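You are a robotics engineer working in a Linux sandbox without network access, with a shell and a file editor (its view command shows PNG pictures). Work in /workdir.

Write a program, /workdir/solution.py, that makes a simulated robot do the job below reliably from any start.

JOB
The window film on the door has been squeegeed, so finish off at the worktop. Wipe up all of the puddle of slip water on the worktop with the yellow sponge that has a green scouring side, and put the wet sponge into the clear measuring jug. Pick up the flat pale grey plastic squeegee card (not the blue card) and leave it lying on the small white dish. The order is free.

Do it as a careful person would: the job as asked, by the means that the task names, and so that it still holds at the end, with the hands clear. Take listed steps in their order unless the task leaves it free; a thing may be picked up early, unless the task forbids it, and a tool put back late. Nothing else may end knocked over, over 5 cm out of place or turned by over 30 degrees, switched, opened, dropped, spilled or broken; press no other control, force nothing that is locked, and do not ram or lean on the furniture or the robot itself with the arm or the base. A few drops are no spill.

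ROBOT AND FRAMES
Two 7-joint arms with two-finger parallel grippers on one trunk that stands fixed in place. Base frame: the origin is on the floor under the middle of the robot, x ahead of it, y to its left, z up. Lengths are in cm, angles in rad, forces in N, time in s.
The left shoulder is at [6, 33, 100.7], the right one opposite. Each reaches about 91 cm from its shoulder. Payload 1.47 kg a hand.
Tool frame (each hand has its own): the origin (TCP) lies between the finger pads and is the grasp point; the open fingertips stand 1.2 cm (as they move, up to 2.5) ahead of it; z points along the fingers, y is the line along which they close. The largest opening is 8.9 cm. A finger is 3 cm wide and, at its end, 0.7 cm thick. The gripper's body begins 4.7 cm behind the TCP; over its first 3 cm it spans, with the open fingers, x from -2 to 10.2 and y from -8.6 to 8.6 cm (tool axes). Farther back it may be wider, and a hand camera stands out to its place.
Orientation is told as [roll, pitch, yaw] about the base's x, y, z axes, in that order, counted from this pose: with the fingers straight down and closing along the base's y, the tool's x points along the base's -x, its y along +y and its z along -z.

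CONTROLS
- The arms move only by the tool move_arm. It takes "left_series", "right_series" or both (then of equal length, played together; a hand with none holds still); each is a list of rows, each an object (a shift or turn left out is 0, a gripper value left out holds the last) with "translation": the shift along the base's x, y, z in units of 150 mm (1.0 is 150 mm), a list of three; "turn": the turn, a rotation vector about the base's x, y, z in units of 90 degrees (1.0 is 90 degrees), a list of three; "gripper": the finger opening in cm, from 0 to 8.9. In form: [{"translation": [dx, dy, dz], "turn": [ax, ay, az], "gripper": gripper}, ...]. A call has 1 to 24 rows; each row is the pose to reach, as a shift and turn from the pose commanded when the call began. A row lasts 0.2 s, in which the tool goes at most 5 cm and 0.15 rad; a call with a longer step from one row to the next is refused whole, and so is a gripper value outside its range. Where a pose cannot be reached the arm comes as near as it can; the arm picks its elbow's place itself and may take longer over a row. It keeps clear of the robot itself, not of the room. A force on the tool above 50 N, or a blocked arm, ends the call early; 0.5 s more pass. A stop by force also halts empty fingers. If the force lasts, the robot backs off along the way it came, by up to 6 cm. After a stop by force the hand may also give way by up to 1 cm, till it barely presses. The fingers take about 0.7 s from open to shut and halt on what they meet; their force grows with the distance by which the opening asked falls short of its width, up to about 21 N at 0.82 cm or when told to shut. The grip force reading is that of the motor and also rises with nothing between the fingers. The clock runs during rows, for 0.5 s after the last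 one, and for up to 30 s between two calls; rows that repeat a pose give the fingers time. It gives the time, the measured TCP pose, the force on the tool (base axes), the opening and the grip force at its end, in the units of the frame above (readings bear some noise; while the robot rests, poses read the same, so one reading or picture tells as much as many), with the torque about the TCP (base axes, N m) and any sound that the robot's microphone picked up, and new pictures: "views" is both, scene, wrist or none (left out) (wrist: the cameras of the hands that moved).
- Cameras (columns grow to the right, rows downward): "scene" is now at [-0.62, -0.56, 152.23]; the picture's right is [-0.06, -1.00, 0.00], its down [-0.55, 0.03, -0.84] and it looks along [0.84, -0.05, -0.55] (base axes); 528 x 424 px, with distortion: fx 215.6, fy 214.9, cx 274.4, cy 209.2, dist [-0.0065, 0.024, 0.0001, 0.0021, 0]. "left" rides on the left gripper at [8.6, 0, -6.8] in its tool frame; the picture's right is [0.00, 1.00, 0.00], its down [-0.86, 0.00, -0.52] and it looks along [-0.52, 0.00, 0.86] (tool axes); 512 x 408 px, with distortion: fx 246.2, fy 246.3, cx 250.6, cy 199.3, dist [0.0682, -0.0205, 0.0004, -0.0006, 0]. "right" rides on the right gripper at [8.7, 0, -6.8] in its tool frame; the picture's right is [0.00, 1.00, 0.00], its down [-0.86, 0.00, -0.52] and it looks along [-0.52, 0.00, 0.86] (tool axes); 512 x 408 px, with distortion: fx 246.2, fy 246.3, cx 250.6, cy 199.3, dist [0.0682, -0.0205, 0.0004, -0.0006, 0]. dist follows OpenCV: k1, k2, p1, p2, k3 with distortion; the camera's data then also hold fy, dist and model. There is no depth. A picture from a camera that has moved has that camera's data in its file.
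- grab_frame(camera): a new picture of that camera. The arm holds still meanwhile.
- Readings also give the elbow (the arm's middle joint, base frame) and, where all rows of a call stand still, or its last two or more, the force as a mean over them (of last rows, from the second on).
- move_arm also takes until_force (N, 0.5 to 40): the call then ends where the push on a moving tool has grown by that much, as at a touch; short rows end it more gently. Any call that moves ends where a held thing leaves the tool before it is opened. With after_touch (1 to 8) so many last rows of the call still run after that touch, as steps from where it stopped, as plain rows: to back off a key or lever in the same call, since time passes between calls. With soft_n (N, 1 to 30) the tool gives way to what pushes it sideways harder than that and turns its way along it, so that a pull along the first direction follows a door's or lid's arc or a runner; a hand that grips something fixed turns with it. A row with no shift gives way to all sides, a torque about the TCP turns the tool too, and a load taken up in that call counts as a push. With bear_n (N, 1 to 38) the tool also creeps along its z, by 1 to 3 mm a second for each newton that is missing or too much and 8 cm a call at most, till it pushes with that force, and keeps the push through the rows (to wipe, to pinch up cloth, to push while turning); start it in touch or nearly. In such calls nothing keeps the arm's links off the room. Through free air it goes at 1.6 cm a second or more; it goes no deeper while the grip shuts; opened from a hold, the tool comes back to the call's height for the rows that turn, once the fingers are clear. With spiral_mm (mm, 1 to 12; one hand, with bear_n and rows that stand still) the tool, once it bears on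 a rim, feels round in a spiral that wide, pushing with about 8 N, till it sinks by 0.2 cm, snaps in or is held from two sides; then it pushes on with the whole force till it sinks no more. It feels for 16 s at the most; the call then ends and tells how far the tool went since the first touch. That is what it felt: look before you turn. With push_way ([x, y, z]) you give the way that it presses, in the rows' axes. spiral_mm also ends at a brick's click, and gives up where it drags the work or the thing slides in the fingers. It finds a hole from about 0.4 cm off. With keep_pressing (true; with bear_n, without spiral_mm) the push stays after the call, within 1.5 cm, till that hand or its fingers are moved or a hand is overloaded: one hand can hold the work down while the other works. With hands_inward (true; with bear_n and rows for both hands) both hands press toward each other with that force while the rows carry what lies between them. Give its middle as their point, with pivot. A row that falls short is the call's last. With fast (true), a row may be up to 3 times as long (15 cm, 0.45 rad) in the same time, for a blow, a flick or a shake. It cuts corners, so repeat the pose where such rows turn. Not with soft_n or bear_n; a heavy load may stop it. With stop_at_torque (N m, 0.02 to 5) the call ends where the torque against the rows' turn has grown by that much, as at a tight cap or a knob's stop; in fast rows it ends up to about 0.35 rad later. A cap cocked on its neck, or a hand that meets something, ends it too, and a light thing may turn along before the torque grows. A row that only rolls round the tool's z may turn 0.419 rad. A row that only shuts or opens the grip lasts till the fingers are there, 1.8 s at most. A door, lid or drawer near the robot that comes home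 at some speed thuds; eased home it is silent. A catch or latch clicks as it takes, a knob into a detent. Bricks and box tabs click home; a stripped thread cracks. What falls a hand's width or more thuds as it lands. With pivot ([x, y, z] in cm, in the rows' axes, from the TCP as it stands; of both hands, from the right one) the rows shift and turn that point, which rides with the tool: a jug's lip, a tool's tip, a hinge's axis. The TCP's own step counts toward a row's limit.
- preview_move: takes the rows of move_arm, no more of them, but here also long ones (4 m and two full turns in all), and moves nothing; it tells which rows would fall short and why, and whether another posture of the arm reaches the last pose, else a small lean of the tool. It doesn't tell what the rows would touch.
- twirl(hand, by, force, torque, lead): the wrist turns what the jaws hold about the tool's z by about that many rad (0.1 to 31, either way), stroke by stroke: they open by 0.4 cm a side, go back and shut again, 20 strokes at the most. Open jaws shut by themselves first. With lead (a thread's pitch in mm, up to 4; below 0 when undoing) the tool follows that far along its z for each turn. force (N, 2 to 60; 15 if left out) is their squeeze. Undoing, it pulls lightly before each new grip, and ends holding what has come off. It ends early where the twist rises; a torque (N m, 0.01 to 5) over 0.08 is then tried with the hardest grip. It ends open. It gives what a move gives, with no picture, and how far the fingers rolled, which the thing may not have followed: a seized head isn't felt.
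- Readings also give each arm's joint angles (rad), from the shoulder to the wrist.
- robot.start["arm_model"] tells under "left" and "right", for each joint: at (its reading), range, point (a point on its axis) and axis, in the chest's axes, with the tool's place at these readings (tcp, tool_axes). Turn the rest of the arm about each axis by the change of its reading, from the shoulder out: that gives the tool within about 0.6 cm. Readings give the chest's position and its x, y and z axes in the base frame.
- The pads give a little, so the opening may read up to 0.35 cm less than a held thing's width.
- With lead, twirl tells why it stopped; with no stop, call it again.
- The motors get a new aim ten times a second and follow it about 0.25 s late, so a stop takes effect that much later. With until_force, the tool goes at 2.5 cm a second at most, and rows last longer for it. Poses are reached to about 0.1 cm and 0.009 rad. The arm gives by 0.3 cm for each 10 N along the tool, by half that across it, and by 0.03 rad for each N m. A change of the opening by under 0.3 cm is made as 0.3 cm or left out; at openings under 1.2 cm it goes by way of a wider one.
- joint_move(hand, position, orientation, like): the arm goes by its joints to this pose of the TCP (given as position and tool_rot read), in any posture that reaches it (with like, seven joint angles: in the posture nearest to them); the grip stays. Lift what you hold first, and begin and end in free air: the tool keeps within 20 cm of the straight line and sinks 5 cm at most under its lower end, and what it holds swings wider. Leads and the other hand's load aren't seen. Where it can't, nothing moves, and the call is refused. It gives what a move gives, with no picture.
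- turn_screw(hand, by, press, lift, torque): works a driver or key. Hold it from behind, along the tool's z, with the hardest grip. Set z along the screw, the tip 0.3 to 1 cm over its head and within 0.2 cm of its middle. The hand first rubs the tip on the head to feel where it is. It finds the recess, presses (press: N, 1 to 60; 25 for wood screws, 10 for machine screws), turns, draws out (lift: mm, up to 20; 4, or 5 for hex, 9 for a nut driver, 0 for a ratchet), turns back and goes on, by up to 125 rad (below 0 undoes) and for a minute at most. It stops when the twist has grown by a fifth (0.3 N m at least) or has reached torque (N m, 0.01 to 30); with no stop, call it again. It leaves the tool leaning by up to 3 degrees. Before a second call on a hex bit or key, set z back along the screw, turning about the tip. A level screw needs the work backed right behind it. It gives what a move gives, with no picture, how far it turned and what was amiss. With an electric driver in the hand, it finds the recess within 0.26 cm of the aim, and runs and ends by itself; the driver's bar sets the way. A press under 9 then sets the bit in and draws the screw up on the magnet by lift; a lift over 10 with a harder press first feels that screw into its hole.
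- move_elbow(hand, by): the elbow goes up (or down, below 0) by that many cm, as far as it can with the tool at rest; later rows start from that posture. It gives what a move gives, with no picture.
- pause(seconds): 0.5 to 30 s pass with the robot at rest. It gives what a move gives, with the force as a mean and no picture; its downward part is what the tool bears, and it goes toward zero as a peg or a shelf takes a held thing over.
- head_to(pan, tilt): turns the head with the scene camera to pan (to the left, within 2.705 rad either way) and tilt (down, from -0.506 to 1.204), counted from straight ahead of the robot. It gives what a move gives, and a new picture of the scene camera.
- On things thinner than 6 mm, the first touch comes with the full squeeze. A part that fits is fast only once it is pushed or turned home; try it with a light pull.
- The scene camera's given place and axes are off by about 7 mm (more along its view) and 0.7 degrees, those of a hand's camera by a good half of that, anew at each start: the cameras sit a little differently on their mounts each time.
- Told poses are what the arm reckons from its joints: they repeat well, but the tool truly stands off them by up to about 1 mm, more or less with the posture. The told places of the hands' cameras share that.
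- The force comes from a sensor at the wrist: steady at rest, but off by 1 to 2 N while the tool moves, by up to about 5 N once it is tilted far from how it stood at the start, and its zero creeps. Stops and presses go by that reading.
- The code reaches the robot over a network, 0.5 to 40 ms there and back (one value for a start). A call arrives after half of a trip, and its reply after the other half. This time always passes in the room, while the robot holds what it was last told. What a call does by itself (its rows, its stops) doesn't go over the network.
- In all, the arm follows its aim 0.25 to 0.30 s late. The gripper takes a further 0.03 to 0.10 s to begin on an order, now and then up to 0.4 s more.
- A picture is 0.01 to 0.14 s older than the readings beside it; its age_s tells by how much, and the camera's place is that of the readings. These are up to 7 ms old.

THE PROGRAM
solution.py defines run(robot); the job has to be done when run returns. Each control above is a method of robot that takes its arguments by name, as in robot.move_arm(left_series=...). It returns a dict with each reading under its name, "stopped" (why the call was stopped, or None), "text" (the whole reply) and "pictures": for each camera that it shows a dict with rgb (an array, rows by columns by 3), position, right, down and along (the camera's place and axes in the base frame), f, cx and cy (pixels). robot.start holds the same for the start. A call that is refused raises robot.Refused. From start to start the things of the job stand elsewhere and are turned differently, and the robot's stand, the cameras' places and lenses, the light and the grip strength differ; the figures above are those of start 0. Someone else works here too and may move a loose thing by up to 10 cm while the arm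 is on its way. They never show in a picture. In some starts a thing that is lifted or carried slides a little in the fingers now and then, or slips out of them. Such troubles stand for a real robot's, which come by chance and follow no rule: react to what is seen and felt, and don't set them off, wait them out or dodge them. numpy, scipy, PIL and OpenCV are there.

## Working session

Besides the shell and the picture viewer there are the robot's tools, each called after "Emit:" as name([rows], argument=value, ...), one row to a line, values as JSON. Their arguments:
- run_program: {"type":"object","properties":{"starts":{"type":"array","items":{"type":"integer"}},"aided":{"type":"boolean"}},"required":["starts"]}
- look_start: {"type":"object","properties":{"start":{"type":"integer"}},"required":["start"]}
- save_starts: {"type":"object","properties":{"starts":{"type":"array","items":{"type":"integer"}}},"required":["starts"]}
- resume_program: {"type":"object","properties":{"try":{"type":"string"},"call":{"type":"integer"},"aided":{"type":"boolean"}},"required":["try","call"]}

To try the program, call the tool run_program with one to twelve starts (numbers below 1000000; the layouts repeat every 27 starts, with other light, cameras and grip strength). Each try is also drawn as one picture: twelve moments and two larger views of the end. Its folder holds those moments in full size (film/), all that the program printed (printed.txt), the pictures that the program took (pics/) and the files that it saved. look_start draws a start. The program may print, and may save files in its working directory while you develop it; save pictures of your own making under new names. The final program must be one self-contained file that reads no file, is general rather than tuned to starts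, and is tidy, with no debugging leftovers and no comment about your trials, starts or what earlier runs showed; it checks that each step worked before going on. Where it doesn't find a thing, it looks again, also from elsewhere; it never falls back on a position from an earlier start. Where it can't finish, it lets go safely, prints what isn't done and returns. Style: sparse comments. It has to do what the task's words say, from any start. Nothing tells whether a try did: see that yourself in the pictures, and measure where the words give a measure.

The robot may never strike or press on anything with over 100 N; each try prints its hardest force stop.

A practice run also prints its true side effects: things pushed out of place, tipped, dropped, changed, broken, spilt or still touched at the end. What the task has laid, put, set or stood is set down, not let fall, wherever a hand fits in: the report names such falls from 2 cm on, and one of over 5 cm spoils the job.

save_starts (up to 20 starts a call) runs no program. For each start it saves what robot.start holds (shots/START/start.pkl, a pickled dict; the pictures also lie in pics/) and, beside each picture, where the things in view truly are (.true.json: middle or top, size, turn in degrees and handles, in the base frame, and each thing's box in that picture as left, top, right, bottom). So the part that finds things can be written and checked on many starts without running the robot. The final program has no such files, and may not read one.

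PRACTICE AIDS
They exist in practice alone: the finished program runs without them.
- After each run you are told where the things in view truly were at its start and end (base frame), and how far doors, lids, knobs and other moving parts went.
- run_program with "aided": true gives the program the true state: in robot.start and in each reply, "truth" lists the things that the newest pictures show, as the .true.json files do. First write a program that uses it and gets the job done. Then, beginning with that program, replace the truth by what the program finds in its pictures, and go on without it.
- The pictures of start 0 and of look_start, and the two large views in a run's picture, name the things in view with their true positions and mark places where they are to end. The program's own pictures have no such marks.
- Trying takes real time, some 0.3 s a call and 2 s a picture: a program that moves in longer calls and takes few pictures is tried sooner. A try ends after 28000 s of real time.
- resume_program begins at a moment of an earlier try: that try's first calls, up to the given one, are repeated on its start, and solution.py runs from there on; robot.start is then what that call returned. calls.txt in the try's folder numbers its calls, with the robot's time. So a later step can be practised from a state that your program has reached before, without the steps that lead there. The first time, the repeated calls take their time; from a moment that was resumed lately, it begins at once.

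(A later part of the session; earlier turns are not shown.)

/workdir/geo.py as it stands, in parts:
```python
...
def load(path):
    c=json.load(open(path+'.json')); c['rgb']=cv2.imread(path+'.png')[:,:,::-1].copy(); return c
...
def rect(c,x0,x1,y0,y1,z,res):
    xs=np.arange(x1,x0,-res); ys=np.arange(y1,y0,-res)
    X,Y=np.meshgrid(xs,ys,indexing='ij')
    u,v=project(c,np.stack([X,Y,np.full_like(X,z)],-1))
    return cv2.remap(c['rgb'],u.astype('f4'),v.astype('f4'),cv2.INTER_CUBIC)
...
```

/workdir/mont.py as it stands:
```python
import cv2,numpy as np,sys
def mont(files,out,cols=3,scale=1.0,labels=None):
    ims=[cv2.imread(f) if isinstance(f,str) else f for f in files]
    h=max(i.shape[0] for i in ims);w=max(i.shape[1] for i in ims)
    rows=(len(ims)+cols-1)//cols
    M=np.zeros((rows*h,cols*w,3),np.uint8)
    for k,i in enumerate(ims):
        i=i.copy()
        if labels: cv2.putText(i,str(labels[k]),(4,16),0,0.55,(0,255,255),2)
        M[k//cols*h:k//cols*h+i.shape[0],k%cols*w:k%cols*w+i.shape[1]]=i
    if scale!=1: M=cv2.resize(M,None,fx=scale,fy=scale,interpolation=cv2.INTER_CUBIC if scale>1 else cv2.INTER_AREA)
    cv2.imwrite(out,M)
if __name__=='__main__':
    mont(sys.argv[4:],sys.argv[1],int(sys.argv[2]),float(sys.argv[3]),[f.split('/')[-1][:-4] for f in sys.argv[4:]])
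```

Emit:
resume_program(try="runs/008_start3", call=70, aided=true)

```text
start 3: the program ran to its end; ended at 182 s after 32 calls; force stops 0; side effects: none; picture: runs/009_start3/film.png
truly, at the start (base frame, cm): sponge middle [65.0, 12.3, 92.6]; measuring jug middle [60.7, 42.7, 98.2], turned -147.0 degrees; plastic card middle [59.0, -13.9, 91.3], turned -76.0 degrees; key dish middle [60.5, -37.5, 92.2], turned 95.0 degrees
truly, at the end (base frame, cm): sponge middle [61.5, 43.5, 96.1]; measuring jug middle [60.7, 42.7, 98.2], turned -146.0 degrees; plastic card middle [60.7, -37.3, 93.7], turned -76.0 degrees; key dish middle [60.5, -37.5, 92.2], turned 95.0 degrees; sprayer trigger middle [87.8, 43.6, 111.5], turned to -0.0 degrees (shut 0.0, open 22.0); spray head middle [90.4, 44.6, 104.2], turned 20.0 degrees; slip solution sprayer middle [91.6, 45.0, 100.9], turned 20.0 degrees
truly, parts that move: tool drawer slides from 0 (shut) to 420 (open) mm: 0 at the start, 0 to 0 on the way, 0 at the end; sprayer trigger turns from 0 (shut) to 22 (open) degrees: -0 at the start, -0 to -0 on the way, -0 at the end; tape drawer slides from 0 (shut) to 420 (open) mm: 0 at the start, 0 to 0 on the way, 0 at the end
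3, 93.4], [67.4, -2.4, 91.6], [70.0, 3.1, 91.6]], 'top_z': 94.4}
    {'name': 'sponge', 'centre': [64.8, -2.4, 94.7], 'corners': [[62.2, 2.2, 93.8], [59.6, -3.2, 93.8], [67.7, -7.0, 95.7], [70.2, -1.6, 95.7]], 'top_z': 96.5}
    {'name': 'sponge', 'centre': [63.1, 11.6, 98.0], 'corners': [[60.4, 16.2, 97.0], [57.8, 10.8, 97.0], [65.8, 6.9, 99.2], [68.4, 12.3, 99.2]], 'top_z': 99.8}
    {'name': 'sponge', 'centre': [55.3, 24.0, 112.4], 'corners': [[55.3, 27.7, 109.2], [51.8, 22.4, 109.5], [55.2, 20.6, 116.6], [58.5, 25.6, 116.5]], 'top_z': 117.4}
[-1.033, -0.471, 0.822, 1.906, 0.733, 1.272, 2.196]
hover 169.6 [60.7, 43.63, 115.37] [0.0, -0.487, -0.218] F [0.7, -0.7, -0.4] T [0.08, 0.09, 0.04] open 4.76 4.1 None
    {'name': 'sponge', 'centre': [62.3, 43.2, 111.8], 'corners': [[60.8, 46.7, 108.6], [59.7, 40.5, 108.9], [63.6, 40.0, 116.0], [64.6, 45.9, 115.9]], 'top_z': 116.8}
[-1.321, -0.108, 0.988, 1.733, 0.38, 1.066, 2.491]
in 172.6 [60.61, 43.67, 109.16] [0.0, -0.487, -0.218] F [0.8, 0.4, -0.1] T [-0.03, 0.13, -0.02] open 4.76 3.9 None
    {'name': 'sponge', 'centre': [62.2, 43.3, 105.6], 'corners': [[60.8, 46.7, 102.4], [59.6, 40.5, 102.7], [63.5, 40.1, 109.8], [64.5, 45.9, 109.7]], 'top_z': 110.6}
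in 177.5 [60.71, 43.65, 103.49] [0.0, -0.487, -0.218] F [1.1, 0.5, 0.3] T [-0.03, 0.14, -0.01] open 4.76 3.2 stopped in row 21 (left hand): the force on the tool changed by as much as was asked; the commanded pose now lies on the row's line, as far along as the tool got
    {'name': 'sponge', 'centre': [62.3, 43.3, 99.9], 'corners': [[60.8, 46.7, 96.8], [59.7, 40.5, 97.0], [63.6, 40.1, 104.1], [64.6, 45.9, 104.0]], 'top_z': 104.9}
    {'name': 'measuring jug', 'centre': [60.6, 42.7, 98.3], 'yaw': -146.0, 'tilt': 0, 'foot_top_z': [91.0, 105.6]}
open 180.3 [60.68, 43.64, 104.22] [0.002, -0.487, -0.21] F [0.8, 0.6, 2.4] T [0.0, 0.06, -0.01] open 6.44 0.0 None
, 1.0, 0.0], [0.0, 0.0, 1.0]]
head pan, tilt: [0.066, 0.513]
    {'name': 'sponge', 'centre': [61.5, 43.5, 96.2], 'corners': [[60.4, 46.8, 99.6], [59.4, 40.6, 99.4], [62.6, 40.1, 92.9], [63.5, 46.3, 92.8]], 'top_z': 100.9}
    {'name': 'measuring jug', 'centre': [60.6, 42.7, 98.3], 'yaw': -146.0, 'tilt': 1, 'foot_top_z': [90.9, 105.6]}
    {'name': 'sponge', 'centre': [61.5, 43.5, 96.1], 'corners': [[60.5, 46.9, 99.5], [59.5, 40.6, 99.4], [62.6, 40.1, 92.9], [63.6, 46.3, 92.7]], 'top_z': 100.9}
    {'name': 'measuring jug', 'centre': [60.7, 42.7, 98.2], 'yaw': -146.0, 'tilt': 0, 'foot_top_z': [91.0, 105.5]}
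```

```bash
cd /workdir; ls runs/009_start3/pics/*.png | tail -n 13 | xargs -n1 basename | tr '\n' ' '; grep "^w \|^down" runs/009_start3/printed.txt | cut -c1-110 | head -9; python3 - <<'E'
from geo import *; from mont import mont
import glob
fs=sorted(glob.glob('runs/009_start3/pics/*.png'))[-13:]
f=[x for x in fs if 'right' in x][0]
c=load(f[:-4])
im=rect(c,54,74.4,-16,9.6,91.0,0.05)
L=np.log(cv2.GaussianBlur(im.astype('f4'),(0,0),2)+2)
l=np.clip(128+(L[...,0]-np.median(L[...,0]))*600,0,255).astype('u1')
mont([im[:,:,::-1],cv2.cvtColor(l,8)]+fs[3:],'view/a.png',4,0.85)
E
```

```text
118_left.png 119_left.png 120_right.png 125_left.png 125_scene.png 126_left.png 126_scene.png 127_left.png 128_left.png 128_scene.png 130_left.png 131_left.png 131_scene.png down 121.2 [61.17, 3.66, 94.37] [-0.007, 0.913, 2.691] F [-0.7, 0.9, 4.0] T [0.01, 0.09, -0.1] open 4.8 5.6 No
w 123.4 [57.85, -3.26, 94.25] [-0.004, 0.911, 2.691] F [1.7, 2.3, 3.8] T [0.06, 0.03, -0.07] open 4.8 5.1 None
w 124.6 [60.16, -4.89, 94.15] [0.009, 0.904, 2.695] F [-2.5, 1.6, 5.1] T [0.08, 0.06, -0.01] open 4.8 6.2 None
w 127.0 [63.76, 2.02, 94.15] [0.009, 0.911, 2.693] F [-0.6, -1.9, 3.8] T [-0.08, 0.03, -0.09] open 4.8 5.9 Non
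w 128.2 [66.53, 1.32, 94.15] [-0.009, 0.902, 2.686] F [-1.9, 1.4, 4.9] T [0.05, 0.08, -0.05] open 4.8 6.2 None
w 130.6 [63.41, -5.76, 94.18] [-0.004, 0.916, 2.693] F [1.6, 2.9, 3.9] T [0.05, -0.04, -0.05] open 4.8 5.5 Non
w 131.9 [60.3, -5.01, 94.18] [0.003, 0.907, 2.695] F [3.1, -1.1, 4.6] T [0.09, 0.05, -0.01] open 4.8 4.7 None
w 134.3 [63.57, 2.01, 94.12] [0.005, 0.904, 2.688] F [-0.9, -2.8, 4.8] T [0.0, 0.08, -0.03] open 4.8 5.0 None
w 135.5 [61.39, 3.93, 94.13] [-0.002, 0.909, 2.691] F [2.6, -1.8, 4.2] T [-0.03, -0.01, -0.04] open 4.8 4.9 No
```

View /workdir/view/a.png

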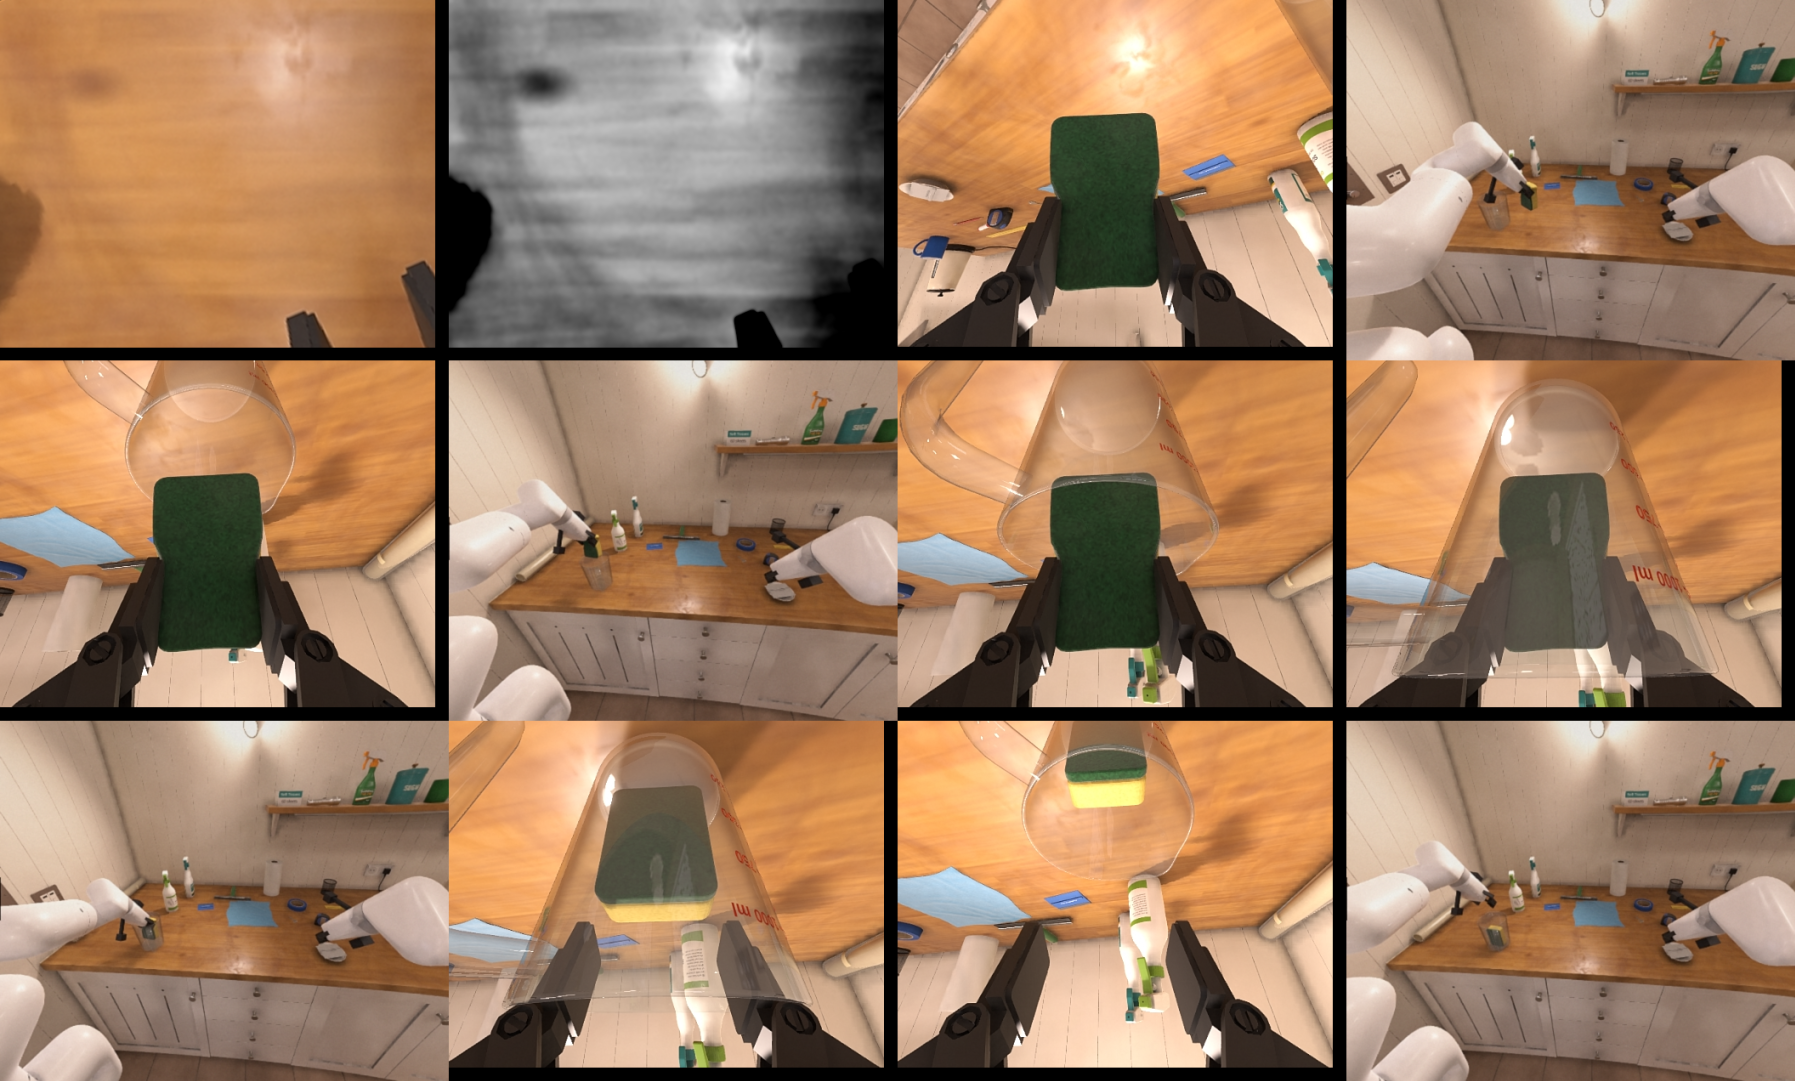

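```bash
cd /workdir; mkdir -p src; cat > src/p0_geometry.py <<'E'
"""Lay the grey card on the dish, wipe up the puddle and put the sponge into the jug.

Lengths are in cm and angles in rad, in the robot's base frame.
"""
from dataclasses import dataclass

import cv2
import numpy as np
from scipy import ndimage, optimize
from scipy.spatial.transform import Rotation

TOP = 91.0
CARD_SIZE, CARD_PLATE, RIB_OFFSET = (10.0, 7.2), 0.3, 1.0
DISH_RADIUS, DISH_HEIGHT = 5.5, 2.4
SPONGE_SIZE = (9.0, 6.0, 3.2)
JUG_RIM, JUG_FOOT, JUG_HEIGHT, JUG_HANDLE = 6.0, 4.9, 14.5, 10.2

UP = np.array([0.0, 0.0, 1.0])
FINGERS_DOWN = np.diag([-1.0, 1.0, -1.0])
OPEN = 8.9


class Trouble(Exception):
    """A step did not work out; it may be tried again."""


def heading(angle):
    return np.array([np.cos(angle), np.sin(angle), 0.0])


def bearing(vector):
    return np.arctan2(vector[1], vector[0])


def wrap(angle, period=2 * np.pi):
    return (angle + period / 2) % period - period / 2


def at(xy, height=0.0):
    return np.array([xy[0], xy[1], TOP + height])


def apart(a, b):
    return float(np.hypot(a[0] - b[0], a[1] - b[1]))


def turned(vector):
    return Rotation.from_rotvec(vector).as_matrix()


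def turn_between(start, end):
    return Rotation.from_matrix(end @ start.T).as_rotvec()


def posture(yaw, lean=0.0, towards=0.0):
    """Tool axes: the hand turned by yaw, then its fingers tipped by lean to point towards a bearing."""
    return turned(lean * heading(towards - np.pi / 2)) @ turned(yaw * UP) @ FINGERS_DOWN


def split_posture(axes):
    """The yaw of the tool and the rotation vector that tips it."""
    hinge = np.cross(-UP, axes[:, 2])
    sine = np.linalg.norm(hinge)
    tip = hinge * np.arctan2(sine, -axes[2, 2]) / max(sine, 1e-9)
    return bearing(-(turned(-tip) @ axes)[:, 0]), tip


def fingertip(opening):
    """How far the fingertips stand ahead of the grasp point."""
    return float(np.interp(opening, [3.0, 4.5, 6.0, 7.5, OPEN], [2.5, 2.36, 2.15, 1.74, 1.2]))


class Chain:
    """Kinematics of one arm, solved with the elbow kept up."""

    def __init__(self, start, hand):
        model = start["arm_model"][hand]
        chest = np.array(start["chest axes"], float).T
        origin = np.array(start["chest position"], float)
        self.zero = np.array(model["at"])
        self.low, self.high = np.array(model["range"]).T
        self.points = np.array(model["point"]) @ chest.T + origin
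        axes = np.array(model["axis"]) @ chest.T
        self.axes = axes / np.linalg.norm(axes, axis=1)[:, None]
        self.tcp = chest @ np.array(model["tcp"]) + origin
        self.tool = Rotation.from_matrix(chest @ np.array(model["tool_axes"]).T).as_matrix()
        self.shoulder = self.points[0]

    def forward(self, joints):
        frame, shift = np.eye(3), np.zeros(3)
        points, axes = [], []
        for point, axis, turn in zip(self.points, self.axes, turned(self.axes * (joints - self.zero)[:, None])):
            points.append(frame @ point + shift)
            axes.append(frame @ axis)
            shift = shift + frame @ (point - turn @ point)
            frame = frame @ turn
        return frame @ self.tcp + shift, frame @ self.tool, np.array(points), np.array(axes)

    def solve(self, place, axes, seed=None):
        if seed is None:
            joints = np.array([bearing(place - self.shoulder) * self.axes[0, 2], 0.4, 0, 1.7, 0, 1.2, 0.0])
            _, now, _, hinges = self.forward(joints)
            joints[6] = np.clip(wrap(split_posture(axes)[0] - split_posture(now)[0]) * hinges[6, 2], -2.9, 2.9)
        else:
            joints = np.array(seed, float)
        low, high = self.low + 0.12, self.high - 0.12
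        low[3] = 0.65
        for _ in range(40):
            tcp, now, points, hinges = self.forward(joints)
            error = np.r_[place - tcp, 30 * turn_between(now, axes)]
            slope = np.vstack([np.cross(hinges, tcp - points).T, 30 * hinges.T, np.diag([0, 0, 2, 0, 0.5, 0, 0])])
            wish = np.r_[error, -slope[6:] @ joints]
            step = np.linalg.solve(slope.T @ slope + np.eye(7), slope.T @ wish)
            if np.abs(step).max() < 0.005:
                break
            joints = np.clip(joints + step * min(1.0, 0.4 / np.abs(step).max()), low, high)
        return joints if np.linalg.norm(error) < 0.3 else None
E
cat > exp8.py <<'E'

import json
def run(robot):
    ch = {h: Chain(robot.start, h) for h in ("left", "right")}
    th = {t["name"]: t for t in robot.start["truth"]}
    log = []
    def jm(h, p, R):
        q = ch[h].solve(np.array(p, float), R)
        if q is None:
            print("no ik", h, p); return False
        try:
            r = robot.joint_move(hand=h, position=[float(v) for v in p], orientation=[float(v) for v in Rotation.from_matrix(R @ FINGERS_DOWN).as_euler("xyz")], like=[float(v) for v in q])
        except robot.Refused as e:
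            print("refused", h, e); return False
        print(h, np.round(q, 2), r[h + "_joint angles"], r["clock"], r["stopped"])
        return True
    def pic(c, tag):
        r = robot.grab_frame(camera=c)
        log.append((tag, c, r["truth"]))
        for t in r["truth"]: th[t["name"]] = t
    def look(h, xy, height, back=6):
        sh = ch[h].shoulder
        a = bearing(at(xy) - sh)
        for lean in (0.6, 0.75, 0.9):
            R = posture(a + np.pi, lean, a)
            cam = at(xy, height) - heading(a) * (height * np.tan(lean - 0.54) + 0.1 * height)
            p = cam - R @ np.array([8.6, 0, -6.8])
            if ch[h].solve(p, R) is not None:
                return jm(h, p, R)
    jm("left", [50, 30, 129], posture(np.pi - 0.1, 0.75, -0.1))
    jm("right", [50, -27, 129], posture(np.pi + 0.1, 0.75, 0.1))
    r = robot.head_to(pan=0.0, tilt=0.72); log.append(("survey", "scene", r["truth"]))
    for t in r["truth"]: th[t["name"]] = t
    pic("left", "survey"); pic("right", "survey")
    look("right", [66, -3], 32); pic("right", "puddle")
    look("right", th["plastic card"]["centre"], 25); pic("right", "card")
    look("right", th["key dish"]["centre"], 25); pic("right", "dish")
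    jm("right", [50, -27, 129], posture(np.pi + 0.1, 0.75, 0.1))
    look("left", th["measuring jug"]["centre"], 40); pic("left", "jug")
    look("left", th["sponge"]["centre"], 36); pic("left", "sponge")
    json.dump(log, open("log.json", "w"))
E
cat src/p0_geometry.py exp8.py > solution.py
```

```text
(no output)
```

Emit:
run_program(starts=[27,28,29,30,31,32,33,34,35], aided=true)

```text
start 27: the program ran to its end; ended at 19 s after 16 calls; force stops 0; side effects: sponge was laid on the spill, not wiped over it; picture: runs/010_start27/film.png
truly, at the start (base frame, cm): sponge middle [77.9, 16.7, 92.6]; measuring jug middle [72.5, 47.3, 98.2], turned 169.0 degrees; plastic card middle [54.4, -33.2, 91.3], turned 51.0 degrees; key dish middle [70.9, -42.8, 92.2], turned -99.0 degrees; shelf lamp dimmer middle [45.4, 78.9, 115.2], turned to 0.0 degrees (shut 0.0, open 270.0); porch lamp dimmer middle [49.0, 78.9, 115.2], turned to 0.0 degrees (shut 0.0, open 270.0)
truly, at the end (base frame, cm): sponge middle [77.9, 16.7, 92.6]; measuring jug middle [72.5, 47.3, 98.2], turned 169.0 degrees; plastic card middle [54.4, -33.2, 91.3], turned 51.0 degrees; key dish middle [70.9, -42.8, 92.2], turned -99.0 degrees; sprayer trigger middle [85.5, 38.6, 111.5], turned to -0.0 degrees (shut 0.0, open 22.0); slip solution sprayer middle [89.3, 40.0, 100.9], turned 20.0 degrees; felt-edged card middle [96.0, 20.0, 91.3], turned 101.0 degrees; microfibre cloth middle [91.3, -7.7, 91.1], its own corners [[78.5, -22.8, 91.2], [104.5, -20.8, 91.1], [103.1, 5.7, 91.1], [77.2, 3.7, 91.1]], 100% lying open
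truly, parts that move: shelf lamp dimmer turns from 0 (shut) to 270 (open) degrees: 0 at the start, 0 to 0 on the way, 0 at the end; porch lamp dimmer turns from 0 (shut) to 270 (open) degrees: 0 at the start, 0 to 0 on the way, 0 at the end; sprayer trigger turns from 0 (shut) to 22 (open) degrees: -0 at the start, -0 to -0 on the way, -0 at the end; tool drawer slides from 0 (shut) to 420 (open) mm: 0 at the start, 0 to 0 on the way, 0 at the end; right wall lamp dimmer turns from 0 (shut) to 270 (open) degrees: 194.4 at the start, 194.4 to 194.4 on the way, 194.4 at the end; glass cleaner trigger turns from 0 (shut) to 20 (open) degrees: -0 at the start, -0 to -0 on the way, -0 at the end
left [ 0.06 -0.55 -0.    1.95  0.03  0.99 -0.05] [0.082, -0.546, -0.017, 1.948, 0.017, 0.99, -0.038] 3.5 None
right [ 0.15 -0.54  0.    1.95 -0.04  0.98  0.06] [0.148, -0.536, 0.0, 1.939, -0.035, 0.988, 0.058] 7.0 None
right [ 0.46 -0.06 -0.    1.9   0.    0.7  -0.  ] [0.41, -0.065, 0.052, 1.908, 0.0, 0.695, 0.003] 10.2 None
right [-0.   -0.66 -0.    2.61 -0.    0.59 -0.  ] [-0.01, -0.653, 0.009, 2.606, -0.002, 0.588, 0.005] 12.5 None
right [-0.15 -0.04 -0.    2.08  0.    0.5  -0.  ] [-0.086, -0.042, -0.063, 2.082, -0.01, 0.501, 0.005] 14.7 None
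right [ 0.15 -0.54  0.    1.95 -0.04  0.98  0.06] [0.136, -0.539, 0.01, 1.941, -0.033, 0.991, 0.054] 16.0 None
left [-0.21 -0.06 -0.    1.67  0.    0.93 -0.  ] [-0.187, -0.056, -0.023, 1.665, -0.007, 0.935, 0.005] 18.1 None
left [ 0.22  0.15 -0.    1.54  0.    0.85 -0.  ] [0.209, 0.155, 0.019, 1.527, -0.005, 0.866, 0.005] 19.3 None

start 28: the program ran to its end; ended at 16 s after 16 calls; force stops 0; side effects: sponge was laid on the spill, not wiped over it; picture: runs/010_start28/film.png
truly, at the start (base frame, cm): sponge middle [73.9, 13.2, 92.6]; measuring jug middle [67.3, 34.2, 98.2], turned 29.0 degrees; plastic card middle [69.2, -25.1, 91.3], turned 164.0 degrees; key dish middle [61.4, -42.0, 92.2], turned -23.0 degrees
truly, at the end (base frame, cm): sponge middle [73.9, 13.2, 92.6]; measuring jug middle [67.3, 34.2, 98.2], turned 29.0 degrees; plastic card middle [69.2, -25.1, 91.3], turned 164.0 degrees; key dish middle [61.4, -42.0, 92.2], turned -23.0 degrees; sprayer trigger middle [83.5, 43.6, 111.5], turned to -0.0 degrees (shut 0.0, open 22.0); slip solution sprayer middle [87.3, 45.0, 100.9], turned 20.0 degrees; microfibre cloth middle [96.3, -2.7, 91.1], its own corners [[83.5, -17.8, 91.2], [109.5, -15.8, 91.1], [108.1, 10.7, 91.1], [82.2, 8.7, 91.1]], 100% lying open
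truly, parts that move: sprayer trigger turns from 0 (shut) to 22 (open) degrees: -0 at the start, -0 to -0 on the way, -0 at the end; tool drawer slides from 0 (shut) to 420 (open) mm: 0 at the start, 0 to 0 on the way, 0 at the end
left [ 0.06 -0.55 -0.    1.95  0.03  0.99 -0.05] [0.037, -0.545, 0.009, 1.944, 0.052, 0.995, -0.068] 3.4 None
right [ 0.15 -0.54  0.    1.95 -0.04  0.98  0.06] [0.155, -0.539, -0.003, 1.944, -0.04, 0.986, 0.058] 7.0 None
right [ 0.46 -0.06 -0.    1.9   0.    0.7   0.  ] [0.452, -0.063, 0.01, 1.901, 0.0, 0.707, -0.003] 10.2 None
right [ 0.12 -0.1  -0.    2.15  0.    0.5   0.  ] [0.133, -0.101, -0.01, 2.143, 0.0, 0.503, -0.003] 11.5 None
right [-0.16 -0.36 -0.    2.4   0.    0.51  0.  ] [-0.157, -0.363, -0.005, 2.395, 0.002, 0.51, -0.007] 12.8 None
right [ 0.15 -0.54  0.    1.95 -0.04  0.98  0.06] [0.138, -0.536, 0.007, 1.936, -0.031, 0.991, 0.052] 14.1 None
left [-0.02 -0.28  0.    1.89 -0.    0.93  0.  ] [-0.023, -0.281, 0.003, 1.894, 0.0, 0.929, -0.002] 15.2 None
left [ 0.28  0.04  0.    1.67 -0.    0.83  0.  ] [0.127, 0.049, 0.164, 1.66, -0.017, 0.841, 0.019] 16.3 None

start 29: the program ran to its end; ended at 20 s after 16 calls; force stops 0; side effects: sponge was laid on the spill, not wiped over it; picture: runs/010_start29/film.png
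truly, at the start (base frame, cm): sponge middle [64.5, 15.9, 92.6]; measuring jug middle [68.3, 40.5, 98.2], turned 156.0 degrees; plastic card middle [60.4, -17.6, 91.3], turned -177.0 degrees; key dish middle [63.0, -37.3, 92.2], turned -101.0 degrees
truly, at the end (base frame, cm): sponge middle [64.5, 15.9, 92.6]; measuring jug middle [68.3, 40.5, 98.2], turned 156.0 degrees; plastic card middle [60.4, -17.6, 91.3], turned -177.0 degrees; key dish middle [63.0, -37.3, 92.2], turned -101.0 degrees
truly, parts that move: tool drawer slides from 0 (shut) to 420 (open) mm: 0 at the start, 0 to 0 on the way, 0 at the end; sprayer trigger turns from 0 (shut) to 22 (open) degrees: -0 at the start, -0 to -0 on the way, -0 at the end
left [ 0.06 -0.55 -0.    1.95  0.03  0.99 -0.05] [0.068, -0.548, -0.009, 1.95, 0.028, 0.99, -0.049] 3.6 None
right [ 0.15 -0.54  0.    1.95 -0.04  0.98  0.06] [0.141, -0.536, 0.005, 1.939, -0.035, 0.99, 0.054] 7.0 None
right [ 0.46 -0.06  0.    1.91 -0.    0.7   0.  ] [0.426, -0.065, 0.033, 1.904, 0.01, 0.702, -0.01] 10.3 None
right [ 0.28 -0.35  0.    2.38 -0.    0.51  0.  ] [0.276, -0.346, 0.0, 2.382, 0.007, 0.503, -0.007] 12.4 None
right [-0.08 -0.33  0.    2.37 -0.    0.5   0.  ] [-0.066, -0.325, -0.009, 2.365, -0.002, 0.499, 0.002] 13.7 None
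right [ 0.15 -0.54  0.    1.95 -0.04  0.98  0.06] [0.134, -0.536, 0.012, 1.943, -0.035, 0.986, 0.054] 15.9 None
left [-0.12 -0.24 -0.    1.85  0.    0.93 -0.  ] [-0.11, -0.236, -0.007, 1.85, -0.007, 0.925, 0.007] 17.8 None
left [ 0.28 -0.29 -0.    2.02  0.    0.81 -0.  ] [0.281, -0.291, 0.002, 2.016, -0.003, 0.815, 0.005] 19.8 None

start 30: the program ran to its end; ended at 19 s after 16 calls; force stops 0; side effects: sponge was laid on the spill, not wiped over it; picture: runs/010_start30/film.png
truly, at the start (base frame, cm): sponge middle [65.0, 12.3, 92.6]; measuring jug middle [60.7, 42.7, 98.2], turned -147.0 degrees; plastic card middle [59.0, -13.9, 91.3], turned -76.0 degrees; key dish middle [60.5, -37.5, 92.2], turned 95.0 degrees
truly, at the end (base frame, cm): sponge middle [65.0, 12.3, 92.6]; measuring jug middle [60.7, 42.7, 98.2], turned -147.0 degrees; plastic card middle [59.0, -13.9, 91.3], turned -76.0 degrees; key dish middle [60.5, -37.5, 92.2], turned 95.0 degrees
truly, parts that move: sprayer trigger turns from 0 (shut) to 22 (open) degrees: -0 at the start, -0 to -0 on the way, -0 at the end; tool drawer slides from 0 (shut) to 420 (open) mm: 0 at the start, 0 to 0 on the way, 0 at the end
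left [ 0.06 -0.55 -0.    1.95  0.03  0.99 -0.05] [0.049, -0.548, 0.003, 1.95, 0.042, 0.988, -0.054] 3.4 None
right [ 0.15 -0.54  0.    1.95 -0.04  0.98  0.06] [0.127, -0.538, 0.016, 1.943, -0.023, 0.984, 0.045] 7.0 None
right [ 0.46 -0.06 -0.    1.9  -0.    0.7   0.  ] [0.414, -0.063, 0.049, 1.906, 0.002, 0.698, 0.003] 9.4 None
right [ 0.35 -0.35  0.    2.39 -0.    0.51  0.  ] [0.349, -0.356, -0.002, 2.391, -0.005, 0.504, 0.003] 10.9 None
right [-0.08 -0.42  0.    2.44 -0.    0.52  0.  ] [-0.082, -0.41, 0.002, 2.436, 0.003, 0.517, 0.0] 12.9 None
right [ 0.15 -0.54  0.    1.95 -0.04  0.98  0.06] [0.14, -0.534, 0.007, 1.941, -0.037, 0.99, 0.058] 15.0 None
left [-0.18 -0.47 -0.    2.05  0.    0.96 -0.  ] [-0.164, -0.475, -0.007, 2.054, -0.005, 0.958, 0.0] 16.8 None
left [ 0.34 -0.24 -0.    1.97  0.    0.81 -0.  ] [0.326, -0.237, 0.007, 1.967, 0.003, 0.812, 0.0] 18.9 None

start 31: the program ran to its end; ended at 21 s after 16 calls; force stops 0; side effects: sponge was laid on the spill, not wiped over it; picture: runs/010_start31/film.png
truly, at the start (base frame, cm): sponge middle [68.4, 15.8, 92.6]; measuring jug middle [71.6, 46.1, 98.2], turned -17.0 degrees; plastic card middle [57.2, -17.7, 91.3], turned 126.0 degrees; key dish middle [72.0, -43.4, 92.2], turned -79.0 degrees
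truly, at the end (base frame, cm): sponge middle [68.4, 15.8, 92.6]; measuring jug middle [71.6, 46.1, 98.2], turned -17.0 degrees; plastic card middle [57.2, -17.7, 91.3], turned 126.0 degrees; key dish middle [72.0, -43.4, 92.2], turned -79.0 degrees
truly, parts that move: tool drawer slides from 0 (shut) to 420 (open) mm: 0 at the start, 0 to 0 on the way, 0 at the end; sprayer trigger turns from 0 (shut) to 22 (open) degrees: -0 at the start, -0 to -0 on the way, -0 at the end
left [ 0.06 -0.55 -0.    1.95  0.04  0.99 -0.05] [0.063, -0.548, -0.007, 1.948, 0.031, 0.99, -0.052] 3.5 None
right [ 0.15 -0.54  0.    1.94 -0.04  0.98  0.06] [0.131, -0.538, 0.012, 1.943, -0.026, 0.986, 0.047] 7.1 None
right [ 0.46 -0.06 -0.    1.9   0.    0.7  -0.  ] [0.44, -0.065, 0.019, 1.902, 0.01, 0.703, -0.01] 10.4 None
right [ 0.29 -0.46 -0.    2.47  0.    0.53 -0.  ] [0.29, -0.463, -0.002, 2.475, -0.002, 0.527, -0.003] 11.9 None
right [-0.16  0.   -0.    2.03  0.    0.51 -0.  ] [-0.091, -0.002, -0.063, 2.035, 0.002, 0.51, 0.002] 14.1 None
right [ 0.15 -0.54  0.    1.94 -0.04  0.98  0.06] [0.136, -0.534, 0.01, 1.939, -0.031, 0.988, 0.054] 16.3 None
left [-0.2  -0.1  -0.    1.71  0.    0.92 -0.  ] [-0.188, -0.098, -0.007, 1.712, 0.002, 0.923, 0.002] 18.4 None
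left [ 0.27 -0.16 -0.    1.9   0.    0.81 -0.  ] [0.267, -0.159, -0.002, 1.89, 0.007, 0.815, -0.007] 20.6 None

start 32: the program ran to its end; ended at 19 s after 16 calls; force stops 0; side effects: sponge was laid on the spill, not wiped over it; picture: runs/010_start32/film.png
truly, at the start (base frame, cm): sponge middle [55.6, 9.8, 92.6]; measuring jug middle [59.6, 33.3, 98.2], turned -76.0 degrees; plastic card middle [57.9, -36.7, 91.3], turned -120.0 degrees; key dish middle [69.3, -54.0, 92.2], turned -164.0 degrees
truly, at the end (base frame, cm): sponge middle [55.6, 9.8, 92.6]; measuring jug middle [59.6, 33.3, 98.2], turned -76.0 degrees; plastic card middle [57.9, -36.7, 91.3], turned -120.0 degrees; key dish middle [69.3, -54.0, 92.2], turned -164.0 degrees
truly, parts that move: sprayer trigger turns from 0 (shut) to 22 (open) degrees: -0 at the start, -0 to -0 on the way, -0 at the end; tool drawer slides from 0 (shut) to 420 (open) mm: 0 at the start, 0 to 0 on the way, 0 at the end
left [ 0.06 -0.55 -0.    1.95  0.03  0.99 -0.05] [0.04, -0.546, 0.009, 1.948, 0.045, 0.991, -0.063] 3.3 None
right [ 0.15 -0.54  0.    1.95 -0.04  0.98  0.06] [0.119, -0.538, 0.019, 1.946, -0.019, 0.981, 0.045] 6.9 None
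right [ 0.46 -0.06  0.    1.9   0.    0.7   0.  ] [0.431, -0.065, 0.03, 1.902, 0.007, 0.705, -0.003] 10.2 None
right [-0.07 -0.51  0.    2.51 -0.    0.54  0.  ] [-0.066, -0.515, -0.01, 2.512, 0.007, 0.546, -0.01] 11.6 None
right [-0.32 -0.    0.    2.04  0.    0.51  0.  ] [-0.197, -0.005, -0.12, 2.039, -0.003, 0.508, 0.003] 13.8 None
right [ 0.15 -0.54  0.    1.95 -0.04  0.98  0.06] [0.141, -0.536, 0.005, 1.943, -0.035, 0.983, 0.056] 16.0 None
left [-0.01 -0.54  0.    2.1  -0.    0.98  0.  ] [-0.014, -0.538, 0.003, 2.1, 0.01, 0.979, -0.007] 17.0 None
left [ 0.44 -0.5   0.    2.19 -0.    0.85  0.  ] [0.435, -0.496, 0.0, 2.183, 0.0, 0.857, 0.003] 19.1 None

start 33: the program ran to its end; ended at 19 s after 16 calls; force stops 0; side effects: sponge was laid on the spill, not wiped over it; picture: runs/010_start33/film.png
truly, at the start (base frame, cm): sponge middle [69.6, 9.4, 92.6]; measuring jug middle [81.3, 46.7, 98.2], turned -104.0 degrees; plastic card middle [60.6, -36.9, 91.3], turned 171.0 degrees; key dish middle [68.5, -23.0, 92.2], turned -45.0 degrees
truly, at the end (base frame, cm): sponge middle [69.6, 9.4, 92.6]; measuring jug middle [81.3, 46.7, 98.2], turned -104.0 degrees; plastic card middle [60.6, -36.9, 91.3], turned 171.0 degrees; key dish middle [68.5, -23.0, 92.2], turned -45.0 degrees
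truly, parts that move: tool drawer slides from 0 (shut) to 420 (open) mm: 0 at the start, 0 to 0 on the way, 0 at the end; sprayer trigger turns from 0 (shut) to 22 (open) degrees: -0 at the start, -0 to -0 on the way, -0 at the end; glass cleaner trigger turns from 0 (shut) to 20 (open) degrees: -0 at the start, -0 to -0 on the way, -0 at the end
left [ 0.06 -0.55 -0.    1.95  0.03  0.99 -0.05] [0.049, -0.545, 0.003, 1.944, 0.038, 0.995, -0.051] 3.4 None
right [ 0.15 -0.54  0.    1.94 -0.04  0.99  0.06] [0.157, -0.534, -0.005, 1.937, -0.044, 0.991, 0.063] 7.0 None
right [ 0.46 -0.06  0.    1.9  -0.    0.7   0.  ] [0.443, -0.061, 0.021, 1.906, 0.002, 0.698, -0.002] 9.5 None
right [-0.07 -0.42  0.    2.44 -0.    0.52  0.  ] [-0.07, -0.408, 0.002, 2.435, -0.003, 0.515, -0.002] 11.7 None
right [ 0.16 -0.12  0.    2.16 -0.    0.5   0.  ] [0.051, -0.117, 0.103, 2.162, 0.024, 0.496, -0.021] 13.7 None
right [ 0.15 -0.54  0.    1.94 -0.04  0.99  0.06] [0.129, -0.543, 0.012, 1.948, -0.028, 0.981, 0.051] 15.0 None
left [-0.18  0.26 -0.    1.27  0.    1.01 -0.  ] [-0.187, 0.267, 0.005, 1.267, 0.003, 1.009, -0.009] 16.7 None
left [ 0.36 -0.06 -0.    1.78  0.    0.82 -0.  ] [0.101, -0.058, 0.241, 1.78, 0.03, 0.819, -0.026] 18.9 None

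start 34: the program ran to its end; ended at 18 s after 16 calls; force stops 0; side effects: sponge was laid on the spill, not wiped over it; picture: runs/010_start34/film.png
truly, at the start (base frame, cm): sponge middle [56.8, 24.1, 92.6]; measuring jug middle [62.9, 47.2, 98.2], turned -143.0 degrees; plastic card middle [65.4, -17.2, 91.3], turned -108.0 degrees; key dish middle [64.7, -30.3, 92.2], turned -91.0 degrees
truly, at the end (base frame, cm): sponge middle [56.8, 24.1, 92.6]; measuring jug middle [62.9, 47.2, 98.2], turned -143.0 degrees; plastic card middle [65.4, -17.2, 91.3], turned -108.0 degrees; key dish middle [64.7, -30.3, 92.2], turned -91.0 degrees
truly, parts that move: tool drawer slides from 0 (shut) to 420 (open) mm: 0 at the start, 0 to 0 on the way, 0 at the end; sprayer trigger turns from 0 (shut) to 22 (open) degrees: -0 at the start, -0 to -0 on the way, -0 at the end
left [ 0.06 -0.55 -0.    1.95  0.03  0.99 -0.05] [0.063, -0.548, -0.007, 1.95, 0.035, 0.991, -0.051] 3.4 None
right [ 0.15 -0.54  0.    1.95 -0.04  0.98  0.06] [0.136, -0.532, 0.01, 1.936, -0.033, 0.993, 0.056] 6.8 None
right [ 0.46 -0.06  0.    1.9  -0.    0.7   0.  ] [0.415, -0.065, 0.047, 1.906, -0.002, 0.7, 0.003] 10.1 None
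right [ 0.26 -0.18  0.    2.23 -0.    0.49  0.  ] [0.307, -0.178, -0.045, 2.225, -0.012, 0.492, 0.012] 11.9 None
right [ 0.05 -0.27  0.    2.31 -0.    0.5   0.  ] [0.054, -0.269, -0.009, 2.318, 0.009, 0.49, -0.01] 12.9 None
right [ 0.15 -0.54  0.    1.95 -0.04  0.98  0.06] [0.131, -0.532, 0.014, 1.936, -0.031, 0.991, 0.058] 15.0 None
left [-0.24 -0.37  0.    1.97 -0.    0.94  0.  ] [-0.234, -0.372, -0.005, 1.974, -0.007, 0.937, 0.009] 16.9 None
left [ 0.17 -0.61  0.    2.26 -0.    0.89 -0.  ] [0.166, -0.607, 0.007, 2.258, 0.007, 0.892, 0.0] 18.2 None

start 35: the program ran to its end; ended at 19 s after 16 calls; force stops 0; side effects: sponge was laid on the spill, not wiped over it; picture: runs/010_start35/film.png
truly, at the start (base frame, cm): sponge middle [78.2, 29.2, 92.6]; measuring jug middle [59.7, 39.5, 98.2], turned 46.0 degrees; plastic card middle [54.7, -19.0, 91.3], turned 127.0 degrees; key dish middle [63.5, -45.5, 92.2], turned 60.0 degrees; rear ceiling lamp dimmer middle [41.9, 83.9, 115.2], turned to 189.0 degrees (shut 0.0, open 270.0); shelf lamp dimmer middle [45.4, 83.9, 115.2], turned to 0.0 degrees (shut 0.0, open 270.0); porch lamp dimmer middle [49.0, 83.9, 115.2], turned to 0.0 degrees (shut 0.0, open 270.0)
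truly, at the end (base frame, cm): sponge middle [78.2, 29.2, 92.6]; measuring jug middle [59.7, 39.5, 98.2], turned 46.0 degrees; plastic card middle [54.7, -19.0, 91.3], turned 127.0 degrees; key dish middle [63.5, -45.5, 92.2], turned 60.0 degrees; sprayer trigger middle [88.5, 43.6, 111.5], turned to -0.0 degrees (shut 0.0, open 22.0); slip solution sprayer middle [92.3, 45.0, 100.9], turned 20.0 degrees; felt-edged card middle [96.0, 25.0, 91.3], turned 101.0 degrees; glass cleaner trigger middle [107.4, 38.4, 113.5], turned to -0.0 degrees (shut 0.0, open 20.0)
truly, parts that move: rear ceiling lamp dimmer turns from 0 (shut) to 270 (open) degrees: 189 at the start, 189 to 189 on the way, 189 at the end; shelf lamp dimmer turns from 0 (shut) to 270 (open) degrees: 0 at the start, 0 to 0 on the way, 0 at the end; porch lamp dimmer turns from 0 (shut) to 270 (open) degrees: 0 at the start, 0 to 0 on the way, 0 at the end; sprayer trigger turns from 0 (shut) to 22 (open) degrees: -0 at the start, -0 to -0 on the way, -0 at the end; tool drawer slides from 0 (shut) to 420 (open) mm: 0 at the start, 0 to 0 on the way, 0 at the end; glass cleaner trigger turns from 0 (shut) to 20 (open) degrees: -0 at the start, -0 to -0 on the way, -0 at the end
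left [ 0.06 -0.55 -0.    1.95  0.03  0.99 -0.05] [0.079, -0.545, -0.014, 1.946, 0.017, 0.993, -0.042] 3.5 None
right [ 0.14 -0.54  0.    1.95 -0.04  0.98  0.06] [0.138, -0.538, 0.007, 1.943, -0.03, 0.986, 0.049] 7.0 None
right [ 0.46 -0.06 -0.    1.9   0.    0.7  -0.  ] [0.429, -0.066, 0.03, 1.906, 0.01, 0.7, -0.007] 10.2 None
right [ 0.28 -0.57 -0.    2.55  0.    0.56 -0.  ] [0.272, -0.565, 0.009, 2.552, 0.01, 0.553, -0.007] 12.5 None
right [-0.21 -0.27 -0.    2.31  0.    0.5  -0.  ] [-0.201, -0.267, -0.012, 2.313, -0.003, 0.494, 0.0] 14.0 None
right [ 0.14 -0.54  0.    1.95 -0.04  0.98  0.06] [0.14, -0.534, 0.01, 1.937, -0.037, 0.988, 0.061] 15.5 None
left [-0.12 -0.52  0.    2.09 -0.    0.97  0.  ] [-0.117, -0.52, -0.002, 2.087, -0.005, 0.972, 0.0] 17.2 None
left [ 0.05  0.1   0.    1.6  -0.    0.84  0.  ] [-0.03, 0.103, 0.089, 1.593, -0.017, 0.848, 0.012] 18.8 None
```

```bash
cd /workdir; sed -i 's/^        print(h, np.round.*$/        pass/' exp8.py; cat src/p0_geometry.py exp8.py > solution.py; ls runs/010_start27/pics/*.png | xargs -n1 basename | tr '\n' ' '; python3 mont.py view/a.png 4 0.85 $(ls runs/010_start35/pics/*.png | tail -n 8) $(ls runs/010_start28/pics/*.png | tail -n 8)
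```

```text
000_left.png 000_right.png 000_scene.png 004_scene.png 005_left.png 006_right.png 008_right.png 010_right.png 013_right.png 016_left.png 018_left.png 
```

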